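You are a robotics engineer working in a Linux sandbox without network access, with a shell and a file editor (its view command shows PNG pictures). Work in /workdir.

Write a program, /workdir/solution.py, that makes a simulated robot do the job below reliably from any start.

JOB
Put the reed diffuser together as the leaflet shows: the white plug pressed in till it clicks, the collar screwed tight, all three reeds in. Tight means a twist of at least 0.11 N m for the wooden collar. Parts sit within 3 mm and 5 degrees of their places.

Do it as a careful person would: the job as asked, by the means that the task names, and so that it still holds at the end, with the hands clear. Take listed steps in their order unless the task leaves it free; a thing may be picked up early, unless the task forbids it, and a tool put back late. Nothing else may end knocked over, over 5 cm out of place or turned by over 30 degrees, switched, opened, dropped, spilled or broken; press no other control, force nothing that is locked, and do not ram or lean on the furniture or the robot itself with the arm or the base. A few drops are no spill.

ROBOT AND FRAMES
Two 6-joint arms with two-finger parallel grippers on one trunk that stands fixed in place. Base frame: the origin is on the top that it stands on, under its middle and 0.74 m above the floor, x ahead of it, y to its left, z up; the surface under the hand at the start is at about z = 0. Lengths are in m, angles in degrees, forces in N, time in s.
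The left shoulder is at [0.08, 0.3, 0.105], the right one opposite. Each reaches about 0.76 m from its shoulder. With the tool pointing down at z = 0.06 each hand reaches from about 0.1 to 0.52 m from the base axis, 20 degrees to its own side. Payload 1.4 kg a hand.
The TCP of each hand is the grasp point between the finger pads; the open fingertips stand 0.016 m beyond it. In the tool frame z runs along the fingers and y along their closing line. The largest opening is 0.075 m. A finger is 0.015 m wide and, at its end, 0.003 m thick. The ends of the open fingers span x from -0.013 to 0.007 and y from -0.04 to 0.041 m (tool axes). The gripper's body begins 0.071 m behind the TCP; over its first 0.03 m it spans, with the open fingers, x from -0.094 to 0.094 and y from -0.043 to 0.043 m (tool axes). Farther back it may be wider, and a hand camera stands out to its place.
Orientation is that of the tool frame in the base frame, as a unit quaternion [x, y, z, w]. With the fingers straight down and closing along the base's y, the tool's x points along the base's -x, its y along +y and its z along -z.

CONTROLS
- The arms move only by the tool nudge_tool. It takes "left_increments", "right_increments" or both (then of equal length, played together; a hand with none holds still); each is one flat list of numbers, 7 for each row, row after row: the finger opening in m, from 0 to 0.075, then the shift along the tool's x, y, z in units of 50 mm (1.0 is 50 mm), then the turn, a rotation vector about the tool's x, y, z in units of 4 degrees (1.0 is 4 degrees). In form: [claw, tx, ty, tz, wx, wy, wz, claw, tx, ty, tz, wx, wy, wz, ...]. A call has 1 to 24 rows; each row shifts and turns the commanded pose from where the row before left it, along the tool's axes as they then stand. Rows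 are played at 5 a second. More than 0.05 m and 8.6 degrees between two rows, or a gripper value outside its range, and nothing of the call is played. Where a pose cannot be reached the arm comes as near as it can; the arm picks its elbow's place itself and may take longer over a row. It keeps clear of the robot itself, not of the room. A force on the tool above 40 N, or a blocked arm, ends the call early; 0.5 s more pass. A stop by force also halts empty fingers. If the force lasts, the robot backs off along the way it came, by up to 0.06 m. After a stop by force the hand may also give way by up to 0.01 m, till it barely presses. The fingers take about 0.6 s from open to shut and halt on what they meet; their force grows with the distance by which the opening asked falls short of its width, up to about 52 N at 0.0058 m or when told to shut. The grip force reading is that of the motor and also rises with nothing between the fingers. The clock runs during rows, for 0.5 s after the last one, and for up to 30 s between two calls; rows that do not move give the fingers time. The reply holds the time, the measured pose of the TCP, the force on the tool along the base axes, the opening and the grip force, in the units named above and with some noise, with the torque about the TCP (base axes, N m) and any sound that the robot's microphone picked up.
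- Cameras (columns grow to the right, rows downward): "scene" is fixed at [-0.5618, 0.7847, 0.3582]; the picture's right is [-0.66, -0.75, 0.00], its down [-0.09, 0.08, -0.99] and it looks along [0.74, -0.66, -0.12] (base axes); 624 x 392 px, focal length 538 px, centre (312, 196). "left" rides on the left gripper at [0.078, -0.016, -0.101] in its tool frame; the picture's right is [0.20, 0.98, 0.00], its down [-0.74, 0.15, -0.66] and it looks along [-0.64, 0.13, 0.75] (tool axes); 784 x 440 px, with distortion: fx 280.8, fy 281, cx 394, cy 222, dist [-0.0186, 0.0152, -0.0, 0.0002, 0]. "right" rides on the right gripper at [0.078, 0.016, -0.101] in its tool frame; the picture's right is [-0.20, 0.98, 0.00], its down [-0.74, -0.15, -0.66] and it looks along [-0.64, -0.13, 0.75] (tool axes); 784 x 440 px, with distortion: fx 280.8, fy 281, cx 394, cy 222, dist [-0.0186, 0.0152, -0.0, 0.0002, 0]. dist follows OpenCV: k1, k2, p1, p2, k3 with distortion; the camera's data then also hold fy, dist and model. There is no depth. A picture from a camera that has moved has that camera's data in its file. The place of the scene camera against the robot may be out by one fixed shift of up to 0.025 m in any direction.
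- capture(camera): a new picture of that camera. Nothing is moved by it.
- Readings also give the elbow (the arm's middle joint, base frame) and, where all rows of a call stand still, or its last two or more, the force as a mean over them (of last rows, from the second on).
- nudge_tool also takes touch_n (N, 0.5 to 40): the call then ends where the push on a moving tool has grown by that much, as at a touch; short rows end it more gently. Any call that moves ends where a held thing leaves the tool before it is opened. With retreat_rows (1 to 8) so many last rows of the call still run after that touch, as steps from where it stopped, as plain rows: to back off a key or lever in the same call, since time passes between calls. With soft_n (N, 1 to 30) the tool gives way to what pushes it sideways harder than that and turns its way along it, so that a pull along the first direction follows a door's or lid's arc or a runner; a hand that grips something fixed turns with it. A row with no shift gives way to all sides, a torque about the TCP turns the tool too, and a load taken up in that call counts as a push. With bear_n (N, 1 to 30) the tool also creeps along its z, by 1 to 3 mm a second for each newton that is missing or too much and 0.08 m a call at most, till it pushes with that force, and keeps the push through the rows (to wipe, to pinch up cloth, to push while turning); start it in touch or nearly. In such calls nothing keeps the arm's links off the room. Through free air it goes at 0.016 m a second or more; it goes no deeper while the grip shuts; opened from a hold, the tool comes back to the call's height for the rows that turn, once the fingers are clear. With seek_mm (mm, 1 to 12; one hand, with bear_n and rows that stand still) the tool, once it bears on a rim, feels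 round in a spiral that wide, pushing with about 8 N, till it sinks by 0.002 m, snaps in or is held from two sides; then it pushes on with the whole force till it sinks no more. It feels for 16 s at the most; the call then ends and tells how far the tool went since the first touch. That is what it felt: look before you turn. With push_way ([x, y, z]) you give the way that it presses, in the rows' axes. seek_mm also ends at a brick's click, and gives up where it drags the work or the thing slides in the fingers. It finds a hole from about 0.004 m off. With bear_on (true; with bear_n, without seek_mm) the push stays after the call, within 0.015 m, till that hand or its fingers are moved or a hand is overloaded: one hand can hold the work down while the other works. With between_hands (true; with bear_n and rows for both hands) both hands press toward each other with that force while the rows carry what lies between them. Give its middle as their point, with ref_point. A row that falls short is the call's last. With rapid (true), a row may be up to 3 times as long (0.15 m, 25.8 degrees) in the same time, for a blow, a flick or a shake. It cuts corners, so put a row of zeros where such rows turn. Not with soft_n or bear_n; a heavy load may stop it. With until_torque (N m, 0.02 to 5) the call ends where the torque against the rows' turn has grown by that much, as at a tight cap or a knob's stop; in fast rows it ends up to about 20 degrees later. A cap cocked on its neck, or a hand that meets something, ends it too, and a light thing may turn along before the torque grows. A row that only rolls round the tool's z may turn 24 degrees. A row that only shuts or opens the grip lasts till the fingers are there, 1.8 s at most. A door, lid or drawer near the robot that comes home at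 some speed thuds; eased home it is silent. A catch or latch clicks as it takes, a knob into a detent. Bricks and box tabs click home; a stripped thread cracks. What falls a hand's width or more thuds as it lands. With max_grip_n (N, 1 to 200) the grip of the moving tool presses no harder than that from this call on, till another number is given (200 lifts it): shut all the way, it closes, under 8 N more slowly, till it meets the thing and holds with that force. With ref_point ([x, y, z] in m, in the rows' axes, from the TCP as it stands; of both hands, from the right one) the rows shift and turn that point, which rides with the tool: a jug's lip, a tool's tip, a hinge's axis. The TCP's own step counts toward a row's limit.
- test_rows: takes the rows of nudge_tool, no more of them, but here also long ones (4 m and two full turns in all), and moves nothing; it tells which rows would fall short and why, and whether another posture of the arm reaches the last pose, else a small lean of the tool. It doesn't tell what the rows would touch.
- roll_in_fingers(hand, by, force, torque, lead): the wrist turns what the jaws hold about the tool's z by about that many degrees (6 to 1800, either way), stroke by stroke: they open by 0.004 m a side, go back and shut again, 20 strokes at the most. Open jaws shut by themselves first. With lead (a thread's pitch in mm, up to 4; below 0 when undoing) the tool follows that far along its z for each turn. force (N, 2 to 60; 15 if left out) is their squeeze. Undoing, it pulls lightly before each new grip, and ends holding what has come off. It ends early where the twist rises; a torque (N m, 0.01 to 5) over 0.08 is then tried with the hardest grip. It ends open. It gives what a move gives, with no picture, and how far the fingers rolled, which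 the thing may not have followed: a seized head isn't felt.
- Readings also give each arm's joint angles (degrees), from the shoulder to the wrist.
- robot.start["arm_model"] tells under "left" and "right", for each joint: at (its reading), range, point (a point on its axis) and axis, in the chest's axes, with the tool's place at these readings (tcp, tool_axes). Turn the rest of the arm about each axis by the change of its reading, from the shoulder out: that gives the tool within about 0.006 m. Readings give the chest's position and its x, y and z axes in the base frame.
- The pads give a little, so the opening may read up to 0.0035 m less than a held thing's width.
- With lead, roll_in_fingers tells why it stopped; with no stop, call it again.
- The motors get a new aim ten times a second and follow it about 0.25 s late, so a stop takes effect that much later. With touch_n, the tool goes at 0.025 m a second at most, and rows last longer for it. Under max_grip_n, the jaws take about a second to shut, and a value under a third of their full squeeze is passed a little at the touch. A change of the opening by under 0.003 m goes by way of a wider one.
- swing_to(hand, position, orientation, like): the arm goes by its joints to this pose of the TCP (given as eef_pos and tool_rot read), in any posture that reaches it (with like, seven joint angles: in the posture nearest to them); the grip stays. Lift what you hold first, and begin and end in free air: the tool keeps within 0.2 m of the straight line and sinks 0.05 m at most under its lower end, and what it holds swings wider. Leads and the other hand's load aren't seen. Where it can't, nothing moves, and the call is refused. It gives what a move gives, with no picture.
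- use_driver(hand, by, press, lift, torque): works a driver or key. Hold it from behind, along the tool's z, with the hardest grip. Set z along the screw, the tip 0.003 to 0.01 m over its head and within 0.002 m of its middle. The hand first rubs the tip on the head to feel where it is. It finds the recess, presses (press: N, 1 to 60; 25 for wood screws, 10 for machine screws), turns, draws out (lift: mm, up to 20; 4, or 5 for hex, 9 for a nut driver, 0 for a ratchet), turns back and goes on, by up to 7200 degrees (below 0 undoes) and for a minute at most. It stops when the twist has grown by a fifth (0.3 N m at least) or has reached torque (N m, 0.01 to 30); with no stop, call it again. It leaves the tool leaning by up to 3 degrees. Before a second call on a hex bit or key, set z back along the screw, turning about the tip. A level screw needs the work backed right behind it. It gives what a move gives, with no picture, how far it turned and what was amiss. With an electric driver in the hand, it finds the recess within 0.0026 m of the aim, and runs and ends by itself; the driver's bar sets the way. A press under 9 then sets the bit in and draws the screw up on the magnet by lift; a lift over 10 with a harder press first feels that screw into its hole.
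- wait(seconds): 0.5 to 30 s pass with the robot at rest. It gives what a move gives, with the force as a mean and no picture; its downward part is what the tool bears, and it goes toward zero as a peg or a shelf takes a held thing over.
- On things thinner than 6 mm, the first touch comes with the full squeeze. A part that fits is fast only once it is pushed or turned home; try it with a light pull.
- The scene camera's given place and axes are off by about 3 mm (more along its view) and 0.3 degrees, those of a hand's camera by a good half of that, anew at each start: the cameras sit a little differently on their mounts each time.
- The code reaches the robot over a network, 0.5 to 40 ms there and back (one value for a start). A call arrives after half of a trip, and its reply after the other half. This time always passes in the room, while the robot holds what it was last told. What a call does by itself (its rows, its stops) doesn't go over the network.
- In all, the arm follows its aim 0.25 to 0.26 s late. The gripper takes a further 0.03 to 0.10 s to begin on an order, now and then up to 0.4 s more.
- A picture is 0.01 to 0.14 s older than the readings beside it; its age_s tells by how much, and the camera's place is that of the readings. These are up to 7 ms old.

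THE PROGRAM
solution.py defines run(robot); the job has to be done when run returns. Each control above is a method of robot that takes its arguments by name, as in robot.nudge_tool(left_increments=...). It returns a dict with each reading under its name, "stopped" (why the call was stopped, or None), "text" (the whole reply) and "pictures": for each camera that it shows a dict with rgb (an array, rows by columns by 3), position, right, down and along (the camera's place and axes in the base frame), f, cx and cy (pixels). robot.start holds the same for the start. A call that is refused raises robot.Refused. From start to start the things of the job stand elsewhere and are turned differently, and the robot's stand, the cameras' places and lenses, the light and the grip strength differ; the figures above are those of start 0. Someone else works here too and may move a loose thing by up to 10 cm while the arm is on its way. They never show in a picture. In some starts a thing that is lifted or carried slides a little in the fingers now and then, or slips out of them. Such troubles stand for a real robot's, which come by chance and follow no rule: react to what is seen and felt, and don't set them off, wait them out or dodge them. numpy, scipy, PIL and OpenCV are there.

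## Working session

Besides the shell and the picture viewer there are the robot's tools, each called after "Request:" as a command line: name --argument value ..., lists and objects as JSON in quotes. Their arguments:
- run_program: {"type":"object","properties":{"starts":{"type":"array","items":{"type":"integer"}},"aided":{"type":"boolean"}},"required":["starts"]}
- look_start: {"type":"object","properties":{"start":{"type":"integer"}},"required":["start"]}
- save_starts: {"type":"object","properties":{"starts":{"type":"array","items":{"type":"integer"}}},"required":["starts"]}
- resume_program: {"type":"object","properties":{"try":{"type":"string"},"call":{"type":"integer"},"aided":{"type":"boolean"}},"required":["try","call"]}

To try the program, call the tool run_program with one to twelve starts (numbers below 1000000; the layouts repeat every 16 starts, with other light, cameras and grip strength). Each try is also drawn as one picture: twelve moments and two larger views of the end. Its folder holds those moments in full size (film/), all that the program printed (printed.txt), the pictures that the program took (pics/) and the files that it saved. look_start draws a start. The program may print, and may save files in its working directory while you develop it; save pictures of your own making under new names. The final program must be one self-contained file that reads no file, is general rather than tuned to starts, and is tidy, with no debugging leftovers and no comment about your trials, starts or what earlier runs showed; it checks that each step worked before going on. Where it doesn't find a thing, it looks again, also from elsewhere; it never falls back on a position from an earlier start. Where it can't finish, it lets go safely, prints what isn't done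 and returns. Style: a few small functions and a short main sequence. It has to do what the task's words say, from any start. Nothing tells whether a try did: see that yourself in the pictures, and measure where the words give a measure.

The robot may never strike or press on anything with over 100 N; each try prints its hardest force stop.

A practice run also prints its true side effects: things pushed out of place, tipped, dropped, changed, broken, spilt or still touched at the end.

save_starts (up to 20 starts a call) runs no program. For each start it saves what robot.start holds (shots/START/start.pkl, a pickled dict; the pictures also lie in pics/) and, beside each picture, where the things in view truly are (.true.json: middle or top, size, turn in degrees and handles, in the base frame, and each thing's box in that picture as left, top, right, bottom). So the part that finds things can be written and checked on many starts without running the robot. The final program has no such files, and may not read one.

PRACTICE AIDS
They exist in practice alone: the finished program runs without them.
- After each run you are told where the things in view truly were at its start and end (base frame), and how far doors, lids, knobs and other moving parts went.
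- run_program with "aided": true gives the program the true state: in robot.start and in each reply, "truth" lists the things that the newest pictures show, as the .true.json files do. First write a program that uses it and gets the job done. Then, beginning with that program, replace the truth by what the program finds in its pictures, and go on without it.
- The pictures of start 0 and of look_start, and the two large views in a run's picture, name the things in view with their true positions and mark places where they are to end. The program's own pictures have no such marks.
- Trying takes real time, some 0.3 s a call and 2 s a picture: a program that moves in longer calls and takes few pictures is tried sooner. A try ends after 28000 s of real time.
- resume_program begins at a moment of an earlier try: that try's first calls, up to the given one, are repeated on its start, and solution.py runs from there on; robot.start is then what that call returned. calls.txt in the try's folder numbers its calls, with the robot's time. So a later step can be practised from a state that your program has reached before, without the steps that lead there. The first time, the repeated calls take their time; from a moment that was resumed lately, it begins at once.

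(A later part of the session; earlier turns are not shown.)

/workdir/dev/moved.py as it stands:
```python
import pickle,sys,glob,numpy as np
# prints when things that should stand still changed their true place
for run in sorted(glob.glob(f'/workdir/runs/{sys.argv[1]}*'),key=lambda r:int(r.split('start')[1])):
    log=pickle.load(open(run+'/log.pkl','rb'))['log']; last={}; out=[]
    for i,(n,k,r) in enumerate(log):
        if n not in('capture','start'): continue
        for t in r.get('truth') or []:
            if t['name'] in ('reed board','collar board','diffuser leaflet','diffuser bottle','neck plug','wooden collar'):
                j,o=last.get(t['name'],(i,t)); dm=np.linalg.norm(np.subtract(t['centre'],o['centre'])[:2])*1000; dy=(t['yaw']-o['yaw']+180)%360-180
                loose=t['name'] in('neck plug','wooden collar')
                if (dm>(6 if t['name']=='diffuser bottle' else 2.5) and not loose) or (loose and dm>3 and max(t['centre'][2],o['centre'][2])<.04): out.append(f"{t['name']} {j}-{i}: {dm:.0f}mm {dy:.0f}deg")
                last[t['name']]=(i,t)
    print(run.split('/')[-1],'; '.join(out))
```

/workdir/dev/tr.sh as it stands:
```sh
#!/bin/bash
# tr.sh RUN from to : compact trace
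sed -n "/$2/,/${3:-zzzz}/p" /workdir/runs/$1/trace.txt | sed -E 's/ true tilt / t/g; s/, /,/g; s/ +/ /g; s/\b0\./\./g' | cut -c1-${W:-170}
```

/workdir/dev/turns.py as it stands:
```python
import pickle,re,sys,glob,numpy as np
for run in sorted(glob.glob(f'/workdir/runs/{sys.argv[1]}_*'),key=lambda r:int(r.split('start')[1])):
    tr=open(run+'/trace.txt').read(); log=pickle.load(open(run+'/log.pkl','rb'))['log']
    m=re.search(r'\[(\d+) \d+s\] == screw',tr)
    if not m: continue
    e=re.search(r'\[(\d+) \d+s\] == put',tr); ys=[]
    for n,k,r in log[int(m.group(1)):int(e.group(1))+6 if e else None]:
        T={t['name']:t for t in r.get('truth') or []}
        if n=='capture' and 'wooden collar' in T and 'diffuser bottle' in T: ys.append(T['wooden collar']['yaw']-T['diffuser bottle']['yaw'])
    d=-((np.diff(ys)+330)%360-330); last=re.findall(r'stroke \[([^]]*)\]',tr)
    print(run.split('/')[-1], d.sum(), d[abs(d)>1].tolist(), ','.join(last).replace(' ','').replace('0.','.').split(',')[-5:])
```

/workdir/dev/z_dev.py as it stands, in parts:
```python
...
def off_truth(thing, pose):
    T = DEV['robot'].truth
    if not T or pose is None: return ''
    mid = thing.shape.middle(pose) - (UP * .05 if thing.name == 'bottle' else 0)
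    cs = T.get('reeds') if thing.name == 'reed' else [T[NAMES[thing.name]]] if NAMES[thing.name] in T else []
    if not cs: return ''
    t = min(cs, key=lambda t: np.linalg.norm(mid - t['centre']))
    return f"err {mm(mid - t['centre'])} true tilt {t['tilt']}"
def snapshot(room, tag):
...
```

Request:
run_program --starts '[24,25,26,27,28,29,30,31,32,33,34,35]' --aided true

```text
start 24: the program ran to its end; ended at 1431 s after 806 calls; force stops 0; side effects: none; picture: runs/024_start24/film.png
truly, at the start (base frame, m): diffuser bottle middle [0.088, -0.058, 0.05], turned 168.0 degrees; diffuser reed middle [0.182, -0.171, 0.097], turned -90.0 degrees; diffuser reed middle [0.217, -0.221, 0.097], turned -90.0 degrees; diffuser reed middle [0.252, -0.271, 0.097], turned -90.0 degrees; wooden collar middle [0.339, 0.025, 0.015], turned 64.0 degrees; reed board middle [0.215, -0.22, 0.02], turned -90.0 degrees; diffuser leaflet middle [0.504, -0.076, 0.133], turned -87.0 degrees; collar board middle [0.217, 0.148, 0.005], turned -91.0 degrees
truly, at the end (base frame, m): diffuser bottle middle [0.088, -0.058, 0.05], turned 168.0 degrees; diffuser reed middle [0.185, -0.157, 0.096], turned -87.0 degrees; diffuser reed middle [0.212, -0.212, 0.097], turned -95.0 degrees; diffuser reed middle [0.242, -0.267, 0.097], turned -100.0 degrees; neck plug middle [0.252, -0.003, 0.01], turned -150.0 degrees; wooden collar middle [0.306, -0.065, 0.015], turned 63.0 degrees; reed board middle [0.212, -0.212, 0.02], turned -94.0 degrees; collar board middle [0.217, 0.148, 0.005], turned -91.0 degrees; diffuser leaflet middle [0.504, -0.076, 0.133], turned -87.0 degrees
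Setback: the right arm was stopped: row 15 (row 15: the arm would meet the other arm; short by 0.02 m and 4.0 degrees).
Setback: the left arm was stopped: stopped in row 20 (left hand): the held thing left the tool; the commanded pose is now the measured one.
Setback: the plug is not seen where it was.
Setback: the plug had to be laid down for a new grip.
Setback: the right arm was stopped: stopped in row 17 (right hand): the arm was blocked (upper arm on something outside); the commanded pose is now the measured one.
Setback: the plug is not seen where it was.
Setback: the bottle is not seen where it was.
Not done, as there were too many setbacks: set plug in, press plug home, set collar on, screw collar tight, put reeds in.

start 25: the program ran to its end; ended at 993 s after 555 calls; force stops 0; side effects: none; picture: runs/024_start25/film.png
truly, at the start (base frame, m): diffuser bottle middle [0.199, 0.036, 0.05], turned 112.0 degrees; diffuser reed middle [0.285, -0.108, 0.097], turned -91.0 degrees; diffuser reed middle [0.318, -0.159, 0.097], turned -91.0 degrees; diffuser reed middle [0.352, -0.21, 0.097], turned -91.0 degrees; neck plug middle [0.319, 0.079, 0.01], turned 81.0 degrees; wooden collar middle [0.403, 0.006, 0.015], turned 14.0 degrees; collar board middle [0.297, 0.192, 0.005], turned -89.0 degrees; reed board middle [0.317, -0.158, 0.02], turned -91.0 degrees; diffuser leaflet middle [0.581, 0.024, 0.133], turned -90.0 degrees
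truly, at the end (base frame, m): diffuser bottle middle [0.199, 0.034, 0.05], turned 84.0 degrees; diffuser reed middle [0.194, 0.034, 0.095], turned -108.0 degrees; diffuser reed middle [0.202, 0.029, 0.095], turned -78.0 degrees; diffuser reed middle [0.201, 0.04, 0.095], turned -46.0 degrees; neck plug middle [0.199, 0.034, 0.098], turned -11.0 degrees; wooden collar middle [0.199, 0.034, 0.099], turned -66.0 degrees; collar board middle [0.297, 0.192, 0.005], turned -89.0 degrees; reed board middle [0.317, -0.158, 0.02], turned -91.0 degrees
Setback: the reed is hidden.
The diffuser is put together.

start 26: the program ran to its end; ended at 903 s after 493 calls; force stops 0; side effects: none; picture: runs/024_start26/film.png
truly, at the start (base frame, m): diffuser bottle middle [0.264, -0.05, 0.05], turned -82.0 degrees; diffuser reed middle [0.267, -0.217, 0.097], turned -91.0 degrees; diffuser reed middle [0.302, -0.271, 0.097], turned -90.0 degrees; neck plug middle [0.258, 0.124, 0.019], turned 5.0 degrees; wooden collar middle [0.231, 0.196, 0.02], turned 41.0 degrees; reed board middle [0.265, -0.22, 0.02], turned -90.0 degrees; collar board middle [0.243, 0.106, 0.005], turned -81.0 degrees; diffuser leaflet middle [0.539, -0.035, 0.133], turned -95.0 degrees
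truly, at the end (base frame, m): diffuser bottle middle [0.268, -0.053, 0.05], turned -107.0 degrees; diffuser reed middle [0.263, -0.052, 0.095], turned -94.0 degrees; diffuser reed middle [0.27, -0.058, 0.095], turned -76.0 degrees; diffuser reed middle [0.272, -0.049, 0.095], turned -22.0 degrees; neck plug middle [0.268, -0.053, 0.098], turned -12.0 degrees; wooden collar middle [0.268, -0.053, 0.099], turned -116.0 degrees; reed board middle [0.266, -0.22, 0.02], turned -90.0 degrees; collar board middle [0.243, 0.106, 0.005], turned -81.0 degrees
The diffuser is put together.

start 27: the program ran to its end; ended at 203 s after 117 calls; force stops 0; side effects: none; picture: runs/024_start27/film.png
truly, at the start (base frame, m): diffuser bottle middle [0.294, 0.037, 0.05], turned 49.0 degrees; diffuser reed middle [0.169, -0.121, 0.097], turned -80.0 degrees; diffuser reed middle [0.212, -0.165, 0.097], turned -80.0 degrees; diffuser reed middle [0.255, -0.208, 0.097], turned -80.0 degrees; neck plug middle [0.235, 0.307, 0.01], turned 128.0 degrees; wooden collar middle [0.103, 0.116, 0.015], turned -158.0 degrees; collar board middle [0.215, 0.17, 0.005], turned -90.0 degrees; reed board middle [0.21, -0.164, 0.02], turned -80.0 degrees; diffuser leaflet middle [0.501, 0.017, 0.133], turned -90.0 degrees
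truly, at the end (base frame, m): diffuser bottle middle [0.294, 0.037, 0.05], turned 49.0 degrees; diffuser reed middle [0.169, -0.121, 0.097], turned -80.0 degrees; diffuser reed middle [0.212, -0.165, 0.097], turned -80.0 degrees; neck plug middle [0.176, 0.312, 0.01], turned 128.0 degrees; wooden collar middle [0.103, 0.116, 0.015], turned -158.0 degrees; reed board middle [0.21, -0.164, 0.02], turned -80.0 degrees; collar board middle [0.215, 0.17, 0.005], turned -90.0 degrees
Setback: the plug is not seen where it was.
Not done, as there is no grip for the plug: set plug in, press plug home, set collar on, screw collar tight, put reeds in.

start 28: the program ran to its end; ended at 1316 s after 643 calls; force stops 0; side effects: none; picture: runs/024_start28/film.png
truly, at the start (base frame, m): diffuser bottle middle [0.131, 0.152, 0.05], turned 165.0 degrees; diffuser reed middle [0.235, -0.064, 0.097], turned -91.0 degrees; diffuser reed middle [0.269, -0.114, 0.097], turned -91.0 degrees; diffuser reed middle [0.303, -0.165, 0.097], turned -91.0 degrees; neck plug middle [0.14, 0.003, 0.01], turned -38.0 degrees; wooden collar middle [0.389, 0.116, 0.015], turned 90.0 degrees; collar board middle [0.281, 0.249, 0.005], turned -70.0 degrees; reed board middle [0.267, -0.113, 0.02], turned -91.0 degrees; diffuser leaflet middle [0.561, 0.084, 0.133], turned -90.0 degrees
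truly, at the end (base frame, m): diffuser bottle middle [0.132, 0.153, 0.05], turned 113.0 degrees; diffuser reed middle [0.129, 0.159, 0.095], turned -46.0 degrees; diffuser reed middle [0.127, 0.149, 0.095], turned -16.0 degrees; diffuser reed middle [0.136, 0.148, 0.095], turned -6.0 degrees; neck plug middle [0.132, 0.153, 0.098], turned -82.0 degrees; wooden collar middle [0.132, 0.153, 0.099], turned 17.0 degrees; collar board middle [0.281, 0.249, 0.005], turned -70.0 degrees; reed board middle [0.267, -0.113, 0.02], turned -91.0 degrees; diffuser leaflet middle [0.561, 0.084, 0.133], turned -90.0 degrees
Setback: the collar is not seen where it was.
Setback: the bottle is not seen where it was.
Setback: the bottle is not seen where it was.
The diffuser is put together.

start 29: the program ran to its end; ended at 1021 s after 548 calls; force stops 0; side effects: none; picture: runs/024_start29/film.png
truly, at the start (base frame, m): diffuser bottle middle [0.186, -0.191, 0.05], turned 147.0 degrees; diffuser reed middle [0.283, -0.221, 0.097], turned -90.0 degrees; diffuser reed middle [0.317, -0.271, 0.097], turned -90.0 degrees; diffuser reed middle [0.348, -0.319, 0.097], turned -128.0 degrees; neck plug middle [0.307, 0.043, 0.019], turned 93.0 degrees; wooden collar middle [0.19, -0.104, 0.015], turned -118.0 degrees; reed board middle [0.316, -0.271, 0.02], turned -90.0 degrees; collar board middle [0.312, 0.043, 0.005], turned -86.0 degrees; diffuser leaflet middle [0.587, -0.041, 0.133], turned -93.0 degrees
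truly, at the end (base frame, m): diffuser bottle middle [0.198, -0.192, 0.05], turned 89.0 degrees; diffuser reed middle [0.199, -0.186, 0.095], turned -109.0 degrees; diffuser reed middle [0.192, -0.194, 0.095], turned -116.0 degrees; diffuser reed middle [0.201, -0.196, 0.095], turned -110.0 degrees; neck plug middle [0.198, -0.192, 0.098], turned 19.0 degrees; wooden collar middle [0.198, -0.192, 0.099], turned -179.0 degrees; reed board middle [0.316, -0.271, 0.02], turned -90.0 degrees; collar board middle [0.312, 0.043, 0.005], turned -86.0 degrees
The diffuser is put together.

start 30: the program ran to its end; ended at 1030 s after 564 calls; force stops 0; side effects: none; picture: runs/024_start30/film.png
truly, at the start (base frame, m): diffuser bottle middle [0.129, 0.047, 0.05], turned 103.0 degrees; diffuser reed middle [0.232, -0.121, 0.097], turned -90.0 degrees; diffuser reed middle [0.303, -0.219, 0.097], turned -90.0 degrees; neck plug middle [0.154, -0.113, 0.01], turned -16.0 degrees; wooden collar middle [0.342, 0.24, 0.019], turned 170.0 degrees; reed board middle [0.265, -0.17, 0.02], turned -90.0 degrees; collar board middle [0.256, 0.156, 0.005], turned -90.0 degrees; diffuser leaflet middle [0.526, 0.013, 0.133], turned -87.0 degrees
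truly, at the end (base frame, m): diffuser bottle middle [0.133, 0.045, 0.05], turned 70.0 degrees; diffuser reed middle [0.136, 0.05, 0.095], turned -97.0 degrees; diffuser reed middle [0.128, 0.043, 0.095], turned -103.0 degrees; diffuser reed middle [0.137, 0.042, 0.095], turned -109.0 degrees; neck plug middle [0.133, 0.045, 0.098], turned -99.0 degrees; wooden collar middle [0.133, 0.045, 0.099], turned 48.0 degrees; reed board middle [0.266, -0.169, 0.02], turned -90.0 degrees; collar board middle [0.256, 0.156, 0.005], turned -90.0 degrees
Setback: the plug is not seen where it was.
The diffuser is put together.

start 31: the program ran to its end; ended at 927 s after 516 calls; force stops 0; side effects: none; picture: runs/024_start31/film.png
truly, at the start (base frame, m): diffuser bottle middle [0.24, -0.319, 0.05], turned 65.0 degrees; diffuser reed middle [0.232, -0.109, 0.097], turned -90.0 degrees; diffuser reed middle [0.267, -0.159, 0.097], turned -90.0 degrees; diffuser reed middle [0.302, -0.209, 0.097], turned -90.0 degrees; neck plug middle [0.366, 0.045, 0.01], turned -162.0 degrees; wooden collar middle [0.242, 0.214, 0.024], turned 170.0 degrees; collar board middle [0.251, 0.193, 0.005], turned -108.0 degrees; reed board middle [0.265, -0.158, 0.02], turned -90.0 degrees; diffuser leaflet middle [0.525, 0.014, 0.133], turned -86.0 degrees
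truly, at the end (base frame, m): diffuser bottle middle [0.238, -0.315, 0.05], turned 31.0 degrees; diffuser reed middle [0.244, -0.312, 0.095], turned -115.0 degrees; diffuser reed middle [0.233, -0.32, 0.095], turned -139.0 degrees; diffuser reed middle [0.237, -0.308, 0.095], turned -144.0 degrees; neck plug middle [0.238, -0.315, 0.098], turned 66.0 degrees; wooden collar middle [0.238, -0.315, 0.099], turned 30.0 degrees; collar board middle [0.251, 0.193, 0.005], turned -108.0 degrees; reed board middle [0.266, -0.158, 0.02], turned -90.0 degrees
The diffuser is put together.

start 32: the program ran to its end; ended at 871 s after 503 calls; force stops 0; side effects: none; picture: runs/024_start32/film.png
truly, at the start (base frame, m): diffuser bottle middle [0.249, -0.041, 0.05], turned -148.0 degrees; diffuser reed middle [0.268, -0.198, 0.097], turned -70.0 degrees; diffuser reed middle [0.318, -0.233, 0.097], turned -70.0 degrees; diffuser reed middle [0.369, -0.267, 0.097], turned -70.0 degrees; neck plug middle [0.427, -0.069, 0.01], turned 149.0 degrees; wooden collar middle [0.424, 0.019, 0.015], turned 163.0 degrees; reed board middle [0.316, -0.232, 0.02], turned -70.0 degrees; collar board middle [0.29, 0.129, 0.005], turned -106.0 degrees; diffuser leaflet middle [0.575, -0.035, 0.133], turned -90.0 degrees
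truly, at the end (base frame, m): diffuser bottle middle [0.252, -0.042, 0.05], turned -172.0 degrees; diffuser reed middle [0.248, -0.037, 0.095], turned -32.0 degrees; diffuser reed middle [0.25, -0.047, 0.095], turned -32.0 degrees; diffuser reed middle [0.258, -0.039, 0.095], turned -18.0 degrees; neck plug middle [0.252, -0.042, 0.098], turned 70.0 degrees; wooden collar middle [0.252, -0.042, 0.099], turned 49.0 degrees; reed board middle [0.316, -0.231, 0.02], turned -69.0 degrees; collar board middle [0.29, 0.129, 0.005], turned -106.0 degrees
The diffuser is put together.

start 33: the program ran to its end; ended at 990 s after 567 calls; force stops 0; side effects: none; picture: runs/024_start33/film.png
truly, at the start (base frame, m): diffuser bottle middle [0.268, 0.018, 0.05], turned -146.0 degrees; diffuser reed middle [0.203, -0.099, 0.097], turned -73.0 degrees; diffuser reed middle [0.251, -0.136, 0.097], turned -73.0 degrees; diffuser reed middle [0.299, -0.174, 0.097], turned -73.0 degrees; neck plug middle [0.372, 0.279, 0.01], turned -115.0 degrees; wooden collar middle [0.349, 0.102, 0.02], turned -75.0 degrees; collar board middle [0.265, 0.17, 0.005], turned -90.0 degrees; reed board middle [0.249, -0.136, 0.02], turned -73.0 degrees; diffuser leaflet middle [0.554, -0.021, 0.133], turned -86.0 degrees
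truly, at the end (base frame, m): diffuser bottle middle [0.27, 0.02, 0.05], turned 176.0 degrees; diffuser reed middle [0.265, 0.022, 0.095], turned -67.0 degrees; diffuser reed middle [0.273, 0.015, 0.095], turned -73.0 degrees; diffuser reed middle [0.274, 0.024, 0.095], turned -40.0 degrees; neck plug middle [0.27, 0.02, 0.098], turned 111.0 degrees; wooden collar middle [0.27, 0.02, 0.099], turned -180.0 degrees; collar board middle [0.265, 0.17, 0.005], turned -90.0 degrees; reed board middle [0.249, -0.136, 0.02], turned -73.0 degrees
Setback: the reed is hidden.
The diffuser is put together.

start 34: the program ran to its end; ended at 1077 s after 582 calls; force stops 0; side effects: none; picture: runs/024_start34/film.png
truly, at the start (base frame, m): diffuser bottle middle [0.206, -0.022, 0.05], turned -145.0 degrees; diffuser reed middle [0.282, -0.121, 0.097], turned -90.0 degrees; diffuser reed middle [0.317, -0.171, 0.097], turned -90.0 degrees; diffuser reed middle [0.352, -0.221, 0.097], turned -90.0 degrees; neck plug middle [0.256, 0.07, 0.01], turned -142.0 degrees; wooden collar middle [0.266, 0.302, 0.015], turned 145.0 degrees; collar board middle [0.315, 0.17, 0.005], turned -90.0 degrees; reed board middle [0.315, -0.17, 0.02], turned -90.0 degrees; diffuser leaflet middle [0.604, 0.079, 0.133], turned -93.0 degrees
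truly, at the end (base frame, m): diffuser bottle middle [0.206, -0.017, 0.05], turned -178.0 degrees; diffuser reed middle [0.204, -0.011, 0.095], turned -112.0 degrees; diffuser reed middle [0.199, -0.018, 0.095], turned -112.0 degrees; diffuser reed middle [0.213, -0.016, 0.095], turned -74.0 degrees; neck plug middle [0.206, -0.017, 0.098], turned 161.0 degrees; wooden collar middle [0.206, -0.017, 0.099], turned -23.0 degrees; collar board middle [0.315, 0.17, 0.005], turned -90.0 degrees; reed board middle [0.316, -0.17, 0.02], turned -90.0 degrees
Setback: the plug is not seen where it was.
Setback: the reed is hidden.
The diffuser is put together.

start 35: the program ran to its end; ended at 1070 s after 579 calls; force stops 0; side effects: none; picture: runs/024_start35/film.png
truly, at the start (base frame, m): diffuser bottle middle [0.419, 0.123, 0.05], turned -155.0 degrees; diffuser reed middle [0.269, -0.048, 0.097], turned -73.0 degrees; diffuser reed middle [0.317, -0.086, 0.097], turned -73.0 degrees; diffuser reed middle [0.365, -0.123, 0.097], turned -73.0 degrees; neck plug middle [0.188, 0.145, 0.01], turned 49.0 degrees; wooden collar middle [0.401, 0.349, 0.024], turned 95.0 degrees; collar board middle [0.337, 0.287, 0.005], turned -86.0 degrees; reed board middle [0.315, -0.085, 0.02], turned -73.0 degrees; diffuser leaflet middle [0.593, 0.108, 0.133], turned -91.0 degrees
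truly, at the end (base frame, m): diffuser bottle middle [0.423, 0.121, 0.05], turned 173.0 degrees; diffuser reed middle [0.422, 0.127, 0.095], turned -49.0 degrees; diffuser reed middle [0.419, 0.118, 0.095], turned -57.0 degrees; diffuser reed middle [0.43, 0.122, 0.095], turned -34.0 degrees; neck plug middle [0.423, 0.121, 0.098], turned 43.0 degrees; wooden collar middle [0.423, 0.121, 0.099], turned 26.0 degrees; collar board middle [0.337, 0.287, 0.005], turned -86.0 degrees; reed board middle [0.315, -0.085, 0.02], turned -73.0 degrees
Setback: the plug is not seen where it was.
The diffuser is put together.
```

```bash
cd /workdir && python dev/turns.py 024; W=230 dev/tr.sh 024_start24 0 900 | cut -c1-230; echo; W=230 dev/tr.sh 024_start27 0 900| cut -c1-230
```

```text
024_start25 720.0 [127.0, 127.0, 128.0, 126.0, 126.0, 86.0] ['.06', '.08', '.16', '.28', '.26']
024_start26 721.0 [135.0, 135.0, 134.0, 134.0, 134.0, 49.0] ['.06', '.08', '.17', '.27', '.24']
024_start28 719.0 [105.0, 103.0, 104.0, 103.0, 104.0, 104.0, 96.0] ['.1', '.14', '.22', '.23', '.28']
024_start29 720.0 [104.0, 104.0, 104.0, 106.0, 104.0, 103.0, 95.0] ['.09', '.17', '.21', '.22', '.2']
024_start30 720.0 [111.0, 112.0, 112.0, 111.0, 111.0, 113.0, 50.0] ['.03', '.13', '.26', '.21', '.3']
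024_start31 721.0 [89.0, 89.0, 89.0, 88.0, 89.0, 89.0, 88.0, 89.0, 11.0] ['.05', '.07', '.17', '.23', '.25']
024_start32 719.0 [126.0, 126.0, 127.0, 126.0, 127.0, 87.0] ['.01', '.1', '.18', '.22', '.24']
024_start33 721.0 [119.0, 118.0, 121.0, 118.0, 120.0, 118.0, 7.0] ['.01', '.13', '.26', '.23', '.21']
024_start34 720.0 [126.0, 127.0, 126.0, 134.0, 135.0, 72.0] ['.02', '.1', '.2', '.27', '.25']
024_start35 720.0 [111.0, 112.0, 111.0, 111.0, 112.0, 111.0, 52.0] ['.07', '.12', '.21', '.22', '.23']
[60 73s] locate plug 20 True [.88] [([38.9,112.5,9.7],2,'err [.9,3.5,-.3] t0')]
[60 73s] locate collar 20 True [.94] [([340.0,26.7,14.4],0,'err [1.0,1.7,-.6] t0')]
[60 73s] locate bottle 20 True [.62] [([88.4,-54.8,100.0],0,'err [.4,3.2,.0] t0')]
[60 73s] locate reed 20 True [.96,.96,.93,.6,.97,.21,.12,.98,.09,.18] [([217.0,-219.2,96.5],2,'err [.0,1.8,-.5] t2'),([251.7,-269.2,96.5],2,'err [-.3,1.8,-.5] t2'),([182.3,-169.2,96.5],2,'err [.3,1.8,-.5] t2')]
[60 73s] == set_plug_in call 60
[60 73s] pick plug left 30
[64 108s] sight [.76] moved [3.9,-7.9,.0] err [4.8,-4.4,-.3] t0
[67 112s] sight [.72] moved [-.8,-1.1,.0] err [4.0,-5.6,-.3] t0
[70 114s] sight [.72] moved [-.2,-.2,-.0] err [3.7,-5.7,-.3] t0
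[71 116s] grip .0284 [-3.1,.0,10.0]
[73 122s] stance 217.5 2 lookouts
[74 138s] SETBACK the right arm was stopped: row 15 (row 15: the arm would meet the other arm; short by .02 m and 4.0 degrees) []
[92 172s] locate bottle 4 True [.53] [([88.9,-55.2,100.0],0,'err [.9,2.8,.0] t0')]
[93 178s] HEARD thud
[93 178s] STOPPED stopped in row 20 (left hand): the held thing left the tool; the commanded pose is now the measured one
[93 178s] SETBACK the left arm was stopped: stopped in row 20 (left hand): the held thing left the tool; the commanded pose is now the measured one []
[120 236s] locate bottle 6 True [.46] [([88.5,-55.8,100.0],0,'err [.5,2.2,.0] t0')]
[197 359s] locate plug 24 True [.42,.76] [([194.4,-85.8,12.5],177,'err [.4,2.2,2.5] t180')]
[197 359s] pick plug None None
[197 359s] pick plug left 150
[201 380s] sight [.65] moved [3.1,-1.4,-.0] err [3.6,.8,2.5] t180
[204 383s] sight [.72] moved [-3.5,.1,.0] err [.1,.8,2.5] t180
[208 387s] SETBACK the plug is not seen where it was [.44]
[289 508s] locate bottle 24 True [.52] [([89.3,-55.3,100.0],0,'err [1.3,2.7,.0] t0')]
[365 619s] locate plug 24 True [.45,.4,.76] [([194.0,-86.0,10.9],176,'err [.0,2.0,.9] t180')]
[365 619s] pick plug None None
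[365 619s] pick plug left 150
[369 636s] sight [.81] moved [-.2,1.0,-.0] err [-.2,3.0,.9] t180
[372 640s] sight [.78] moved [-.5,-2.1,-.0] err [-.7,.8,.9] t180
[377 646s] sight [.65] moved [-1.3,-1.1,-.0] err [-2.0,-.3,.9] t180
[378 648s] grip .0288 [-3.5,.0,16.0]
[379 651s] SET DOWN
[384 665s] sink 3 over lowest 16.2 top 17.0 [-.97 2.36 4.42]
[386 669s] SETBACK the plug had to be laid down for a new grip []
[410 716s] locate bottle 6 True [.47] [([89.8,-55.5,100.0],0,'err [1.8,2.5,.0] t0')]
[486 827s] locate plug 24 False [.54,.43,.42,.45,.46,.35,.57] [([260.1,2.3,20.4],110,'err [-6.9,-11.7,6.4] t73')]
[502 905s] STOPPED stopped in row 17 (right hand): the arm was blocked (upper arm on something outside); the commanded pose is now the measured one
[502 905s] SETBACK the right arm was stopped: stopped in row 17 (right hand): the arm was blocked (upper arm on something outside); the commanded pose is now the measured one []
[527 955s] locate bottle 6 True [.51] [([88.2,-55.0,100.0],0,'err [.2,3.0,.0] t0')]
[603 1064s] locate plug 24 True [.6,.41,.41,.46,.37,.48,.35,.5] [([269.3,16.9,12.1],80,'err [2.3,2.9,-1.9] t73')]
[603 1064s] pick plug right 50
[607 1096s] sight [.7] moved [-1.6,.4,-.0] err [.7,3.3,-1.9] t73
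[610 1100s] sight [.57] moved [-.7,-.2,.0] err [-.0,3.1,-1.9] t73
[614 1104s] SETBACK the plug is not seen where it was [.43]
[694 1229s] locate bottle 24 True [.52] [([89.4,-55.1,100.0],0,'err [1.4,2.9,.0] t0')]
[770 1338s] locate plug 24 True [.64,.41,.41,.49,.49,.44,.43] [([268.4,16.8,14.0],80,'err [1.4,2.8,-.0] t73')]
[770 1338s] pick plug right 50
[774 1368s] sight [.71] moved [-1.1,-.3,-.0] err [.3,2.5,-.0] t73
[777 1372s] sight [.62] moved [-.6,.3,.0] err [-.3,2.8,-.0] t73
[782 1378s] sight [.58] moved [.6,-.3,.0] err [.3,2.5,-.0] t73
[783 1379s] grip .0289 [-2.9,.0,10.2]
[785 1388s] stance 52.5 2 lookouts
[793 1401s] SETBACK the bottle is not seen where it was [.28,.54,.2,.55]
[798 1411s] SET DOWN
[803 1424s] sink 3 over lowest 11.2 top 21.5 [-.72 -.22 5.24]
[806 1431s] end; real 2607 cpu 298 {'nudge_tool': 1309,'wait': 302,'capture': 471}

[60 71s] locate plug 20 True [.84] [([237.7,305.2,9.8],5,'err [2.7,-1.8,-.2] t0')]
[60 71s] locate collar 20 True [.96] [([104.4,115.0,14.9],0,'err [1.4,-1.0,-.1] t0')]
[60 71s] locate bottle 20 True [.72] [([294.8,35.8,100.0],0,'err [.8,-1.2,.0] t0')]
[60 71s] locate reed 20 True [.98,.95,.96,.1,.09,.11,.35] [([255.8,-209.3,96.5],1,'err [.8,-1.3,-.5] t1'),([170.0,-122.8,96.5],2,'err [1.0,-1.8,-.5] t1'),([213.0,-166.1,96.5],2,'err [1.0,-1.1,-.5] t1')]
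[60 71s] == set_plug_in call 60
[60 71s] pick plug right 40
[65 110s] sight [.73] moved [.8,-1.8,.0] err [3.4,-3.6,-.2] t0
[68 114s] SETBACK the plug is not seen where it was [.19]
[94 155s] locate bottle 6 True [.51] [([294.8,36.0,100.0],0,'err [.8,-1.0,.0] t0')]
[115 196s] locate plug 6 True [.73] [([177.5,311.0,7.5],1,'err [1.5,-1.0,-2.5] t0')]
[115 196s] pick plug None None
[115 196s] pick plug None None
[117 204s] end; real 513 cpu 63 {'nudge_tool': 146,'wait': 47,'capture': 73}
```

View /workdir/runs/024_start24/film.png

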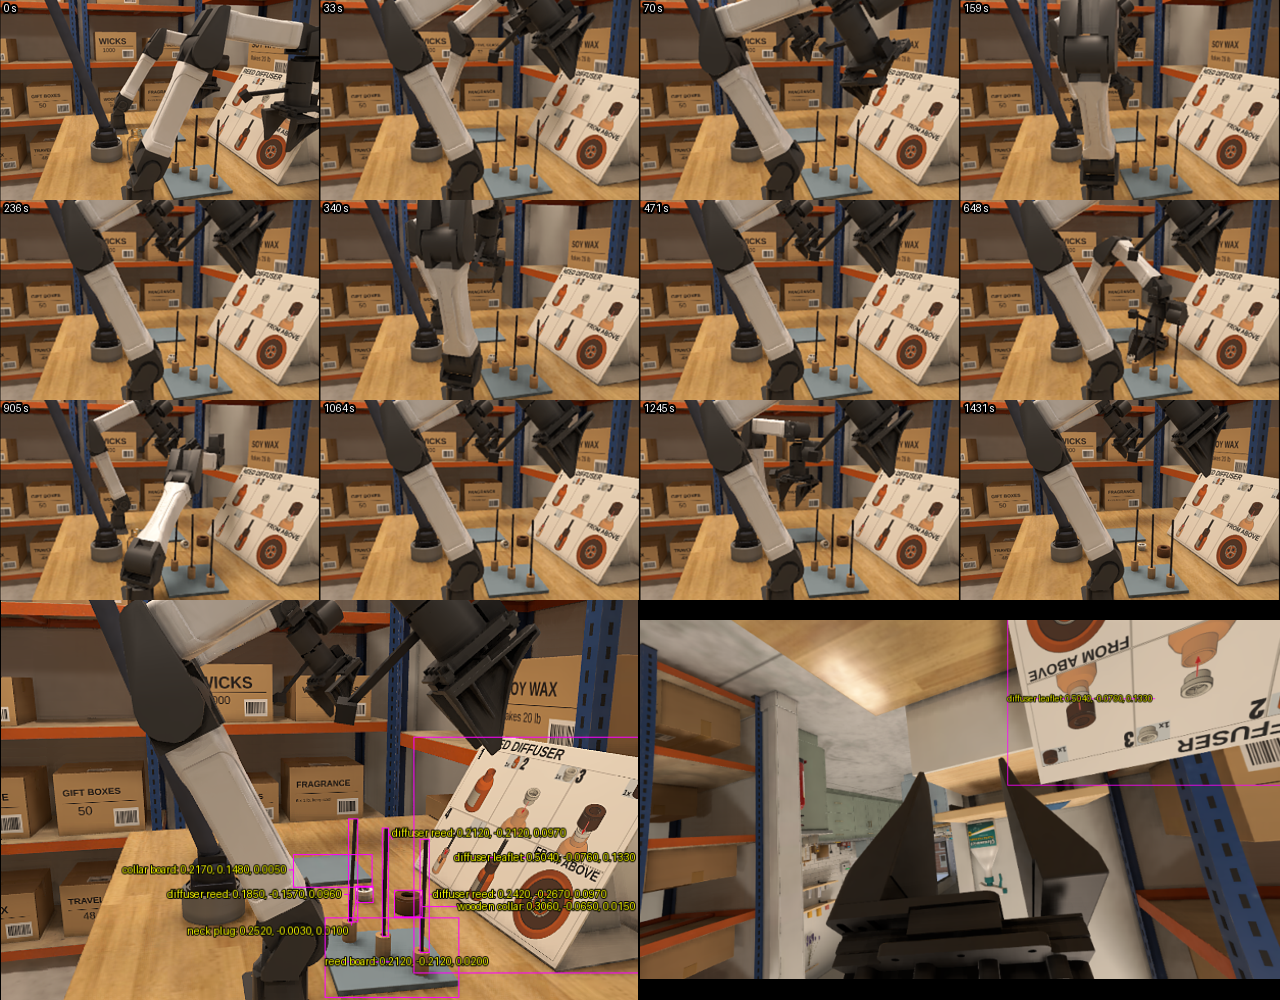

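```bash
cd /workdir && python dev/moved.py 024_; for s in 25 28 30 33 34 35; do echo "-- $s"; grep -B3 -A2 SETBACK runs/024_start$s/trace.txt | sed 's/, /,/g; s/0\././g; s/true tilt /t/g' | cut -c1-170; done
```

```text
024_start24 neck plug 377-393: 125mm -125deg; reed board 496-509: 9mm -4deg; wooden collar 774-777: 99mm 1deg; wooden collar 782-788: 4mm -2deg
024_start25 
024_start26 
024_start27 neck plug 65-68: 59mm 0deg
024_start28 wooden collar 112-115: 68mm 1deg
024_start29 diffuser bottle 312-326: 6mm -41deg
024_start30 neck plug 64-67: 91mm 3deg
024_start31 
024_start32 
024_start33 
024_start34 neck plug 64-67: 55mm -1deg
024_start35 neck plug 64-67: 90mm 2deg
-- 25
[465 816s]  aligned 2 of 3 [23,24] [199.8,34.7,113.0]
[465 816s]  hold [.63,.94,.95,.0,.99] tip-head [23.2,22.7,18.1] tilt .4 H [-31.2,.3,-3.4] part err [1.0,1.0,1.6] t0 head err [.8,.7,-.3] t0
[476 828s]  aligned 2 of 3 [24,23] [199.6,34.3,113.0]
[476 828s] SETBACK the reed is hidden [.62,.95,.95,.0]
[494 863s] locate bottle 4 True [.73] [([20.3,34.6,10.0],0,'err [1.3,.6,.0] t0')]
[504 883s]  aligned 3 of 3 [21,16,17] [199.2,34.4,113.0]
-- 28
[108 180s] == set_collar_on call 108
[108 180s] pick collar left 20
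[112 186s]  sight [.98] moved [.5,.4,.0] err [1.8,.7,-1.1] t0
[115 190s] SETBACK the collar is not seen where it was [.31]
[139 238s] locate bottle 6 True [.67] [([131.6,152.0,10.0],0,'err [.6,.0,.0] t0')]
[159 278s] locate collar 6 True [.85] [([419.9,54.6,13.9],0,'err [1.9,-.4,-1.1] t0')]
--
[390 670s]  sight [1.0] moved [.3,-.7,.4] err [.9,-1.0,-2.1] t1
[391 672s]  grip .0038 [-29.6,.0,-27.8]
[393 677s]  stance 75.0 2 lookouts
[398 719s] SETBACK the bottle is not seen where it was [.95,.96,.0]
[415 764s] locate bottle 4 True [.86] [([132.6,152.8,10.0],0,'err [.6,-.2,.0] t0')]
[425 788s]  aligned 3 of 3 [18,16,16] [132.4,152.4,113.0]
--
[557 1095s]  sight [1.0] moved [-.0,.0,.4] err [.4,-.4,-.8] t1
[558 1097s]  grip .0039 [-29.0,.0,-28.9]
[560 1103s]  stance 82.5 2 lookouts
[565 1135s] SETBACK the bottle is not seen where it was [.87,.93,.0]
[582 1173s] locate bottle 4 True [.82] [([132.5,152.5,10.0],0,'err [.5,-.5,.0] t0')]
[592 1194s]  aligned 3 of 3 [19,16,16] [132.3,152.4,113.0]
-- 30
[60 72s] == set_plug_in call 60
[60 72s] pick plug left 20
[64 109s]  sight [.84] moved [1.7,-.2,.0] err [3.9,-2.1,-.5] t0
[67 112s] SETBACK the plug is not seen where it was [.27]
[94 163s] locate bottle 6 True [.5] [([13.5,45.6,10.0],0,'err [1.5,-1.4,.0] t0')]
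[114 202s] locate plug 6 True [.36,.85] [([72.5,-79.4,9.7],2,'err [2.5,-1.4,-.3] t0')]
-- 33
[470 816s]  aligned 2 of 3 [22,21] [271.1,2.8,113.0]
[470 816s]  hold [.92,.92,.95,.0,1.0] tip-head [21.7,28.3,15.8] tilt .3 H [-31.4,1.6,-31.1] part err [.7,1.4,2.3] t0 head err [1.1,.8,-.3] t0
[480 826s]  aligned 2 of 3 [21,22] [271.5,2.9,113.0]
[480 826s] SETBACK the reed is hidden [.91,.92,.93,.0]
[498 862s] locate bottle 4 True [.81] [([27.4,2.3,10.0],0,'err [.4,.3,.0] t0')]
[508 882s]  aligned 3 of 3 [19,20,20] [27.9,21.0,113.0]
-- 34
[60 73s] == set_plug_in call 60
[60 73s] pick plug left 20
[64 109s]  sight [.94] moved [.1,-.4,.0] err [-.4,1.2,-.2] t0
[67 112s] SETBACK the plug is not seen where it was [.26]
[93 161s] locate bottle 6 True [.56] [([205.7,-2.3,10.0],0,'err [-.3,1.7,.0] t0')]
[113 195s] locate plug 6 True [.69,.5] [([203.9,55.1,9.9],10,'err [.9,1.1,-.1] t0')]
--
[433 774s]  grip .004 [-29.4,.0,-27.6]
[435 779s]  stance 277.5 2 lookouts
[443 802s]  aligned 2 of 3 [23,27] [205.2,-15.0,113.0]
[443 802s] SETBACK the reed is hidden [.87,.9,.94,.0]
[460 837s] locate bottle 4 True [.9] [([205.7,-14.7,10.0],0,'err [-.3,2.3,.0] t0')]
[470 861s]  aligned 3 of 3 [16,16,18] [206.0,-14.7,113.0]
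-- 35
[60 73s] == set_plug_in call 60
[60 73s] pick plug left 20
[64 107s]  sight [.91] moved [1.0,-.9,.0] err [1.0,-3.1,-.4] t0
[67 111s] SETBACK the plug is not seen where it was [.22]
[92 155s] locate bottle 6 True [.57] [([418.5,122.3,10.0],0,'err [-.5,-.7,.0] t0')]
[112 197s] locate plug 6 True [.45,.52,.67,.7,.57,.68] [([11.6,96.1,8.8],3,'err [-.4,-1.9,-1.2] t0')]
```

```bash
cd /workdir && grep -h " lower" runs/024*/trace.txt | sed 's/, /,/g; s/0\././g' | cut -c1-170 | awk 'NR%3==0'; grep -h "free" runs/024*/trace.txt | grep "\] 0 " | sed 's/, /,/g; s/0\././g; s/true tilt /t/g' | cut -c1-200; grep -h "^\[.*end;" runs/024*/trace.txt | cut -c1-60
```

```text
[360 601s]  lower True off [2.2,.7,1.0,.6,.8,1.7,.6,.8,1.5,.7,.5,1.2,1.0] Fz [1.3,3.1,1.7,1.6,2.2,1.2,1.2,1.4,.2,1.8,1.6,2.2,2.2]
[108 175s]  lower True off [.7,.6,1.1,.8,.3,.3,.6,.6,.7] Fz [-.6,1.1,-.3,.8,1.2,1.2,-.8,1.1,1.3]
[412 738s]  lower True off [.7,.4,.7,.5,.5,.9,.3,.6,1.0,.5,1.0,.1,1.1] Fz [1.0,2.1,1.4,1.5,1.5,1.8,1.9,1.6,1.4,1.2,1.3,1.2,.1]
[202 349s]  lower True off [1.6,.5,1.1,.5,1.2,.5,.7,.7,.8] Fz [.5,1.5,1.0,1.6,1.3,1.3,1.3,1.1,1.2]
[625 1272s]  lower True off [1.7,1.0,.6,.7,.8,.1,1.2,.4,1.3,.2,.7,1.0,.6] Fz [2.9,2.3,2.6,.2,2.9,2.2,1.1,2.4,-1.9,2.3,1.3,-.5,2.2]
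[383 651s]  lower True off [1.6,1.9,.3,1.1,1.3,.3,.1,.5,.4,.7,.6,.5,.6] Fz [2.2,1.9,1.6,2.5,2.0,2.0,2.0,1.9,.9,2.0,-.5,1.9,1.8]
[144 273s]  lower True off [1.5,.6,.7,.6,.6,.3,.6,.5,.8] Fz [1.6,1.4,1.3,.6,1.1,1.2,1.1,-.4,1.7]
[473 852s]  lower True off [1.3,.9,1.2,.6,.6,.9,.5,.2,.5,.2,.5,.6,1.0] Fz [-1.9,1.7,1.8,2.7,1.7,1.6,1.9,1.1,1.6,1.6,1.9,1.5,-.8]
[149 252s]  lower True off [.1,.7,.8,.8,.1,1.0,.5,.8,.4] Fz [-1.2,-.1,1.0,1.3,1.3,1.4,1.1,1.1,1.1]
[498 876s]  lower True off [1.7,1.5,.3,1.2,.7,.9,.6,.4,.7,.9,.7,.8,.2] Fz [1.2,2.0,-.2,.6,-.5,1.4,1.7,1.6,1.4,.9,1.5,1.2,1.8]
[345 582s]  lower True off [1.1,1.6,1.0,.3,.6,1.2,.6,1.0,1.0,.9,.2,1.6,.9] Fz [-2.2,2.2,2.0,1.2,1.2,1.7,1.9,1.2,1.7,2.2,-.8,1.2,-.3]
[100 166s]  lower True off [.1,.5,.2,.4,.8,.6,.4,.8,.7] Fz [-.5,-.8,.8,.9,-.5,-1.3,.0,.9,1.0]
[431 730s]  lower True off [.4,.2,1.0,.5,1.0,.7,.2,.3,.5,.7,.9,.4,.2] Fz [-2.0,1.9,1.8,2.2,1.6,-.1,2.0,1.0,1.4,2.0,1.1,.3,1.2]
[198 355s]  lower True off [.9,.5,1.0,.2,1.1,.4,.7,.8,.3] Fz [1.4,1.1,1.2,1.4,1.2,.9,1.0,1.1,1.2]
[564 1037s]  lower True off [.9,1.5,.8,.6,.4,.9,.9,.1,.3,.3,.4,.3,.7] Fz [.3,1.4,1.6,1.3,1.0,1.0,1.8,1.8,1.6,1.4,1.8,1.4,-.4]
[418 731s]  lower True off [1.3,.6,.6,.3,.3,.6,.3,.6,.3,.2,.9,1.1,.7] Fz [2.1,1.9,2.1,1.7,1.0,2.1,1.9,1.8,1.5,.6,1.8,1.7,1.5]
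[555 993s] free [.55,.83,.88,.78,.8] 0 [(np.float64(1.3),'err [.3,-.6,.5] t0'),(np.float64(1.3),'err [.4,1.4,.5] t0'),(np.float64(2.9),'err [.9,-.1,.5] t2')]
[493 904s] free [.61,.8,.79,.9,.8] 0 [(np.float64(1.3),'err [-1.5,.6,.5] t0'),(np.float64(1.3),'err [.9,-1.3,.5] t0'),(np.float64(.0),'err [.4,.7,.5] t0')]
[643 1316s] free [.71,.91,.84,.86,.77] 0 [(np.float64(1.8),'err [1.9,.6,.5] t0'),(np.float64(.0),'err [.6,.1,.5] t0'),(np.float64(3.6),'err [1.8,.3,.5] t3')]
[548 1020s] free [.58,.86,.84,.88,.78] 0 [(np.float64(1.3),'err [2.8,.2,.5] t0'),(np.float64(1.3),'err [2.3,.4,.5] t0'),(np.float64(1.3),'err [1.3,1.8,.5] t0')]
[564 1030s] free [.72,.88,.87,.87,.83] 0 [(np.float64(3.9),'err [1.1,-.7,.5] t2'),(np.float64(1.3),'err [.8,-1.6,.5] t0'),(np.float64(1.3),'err [.5,-2.0,.5] t0')]
[516 927s] free [.71,.96,.8,.86,.85] 0 [(np.float64(2.9),'err [-1.5,-.6,.5] t2'),(np.float64(3.6),'err [.5,-.8,.5] t2'),(np.float64(2.6),'err [-.3,-.5,.5] t2')]
[503 871s] free [.64,.73,.79,.88,.81] 0 [(np.float64(1.8),'err [2.8,-.8,.5] t0'),(np.float64(1.3),'err [-.2,-.6,.5] t0'),(np.float64(1.8),'err [1.6,-1.2,.5] t1')]
[567 990s] free [.73,.81,.88,.93,.84] 0 [(np.float64(.0),'err [.8,.4,.5] t0'),(np.float64(.0),'err [1.3,.2,.5] t0'),(np.float64(2.6),'err [-.1,2.5,.5] t1')]
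[582 1077s] free [.83,.92,.89,.91,.86] 0 [(np.float64(4.6),'err [-1.1,2.3,.6] t0'),(np.float64(8.6),'err [1.1,-1.4,.7] t2'),(np.float64(4.1),'err [-1.0,.1,.5] t2')]
[579 1070s] free [.57,.94,.85,.94,.9] 0 [(np.float64(.0),'err [-.0,.2,.5] t0'),(np.float64(1.3),'err [-.9,.7,.5] t0'),(np.float64(2.9),'err [-1.4,-.1,.5] t2')]
[806 1431s] end; real 2607 cpu 298 {'nudge_tool': 1309, 'wai
[555 993s] end; real 2097 cpu 182 {'nudge_tool': 1302, 'wait
[493 904s] end; real 1876 cpu 158 {'nudge_tool': 1162, 'wait
[117 204s] end; real 513 cpu 63 {'nudge_tool': 146, 'wait': 
[643 1316s] end; real 2790 cpu 357 {'nudge_tool': 1721, 'wai
[548 1020s] end; real 2245 cpu 216 {'nudge_tool': 1405, 'wai
[564 1030s] end; real 2170 cpu 193 {'nudge_tool': 1375, 'wai
[516 927s] end; real 2032 cpu 173 {'nudge_tool': 1262, 'wait
[503 871s] end; real 1873 cpu 146 {'nudge_tool': 1154, 'wait
[567 990s] end; real 2151 cpu 171 {'nudge_tool': 1330, 'wait
[582 1077s] end; real 2322 cpu 223 {'nudge_tool': 1412, 'wai
[579 1070s] end; real 2313 cpu 196 {'nudge_tool': 1452, 'wai
```

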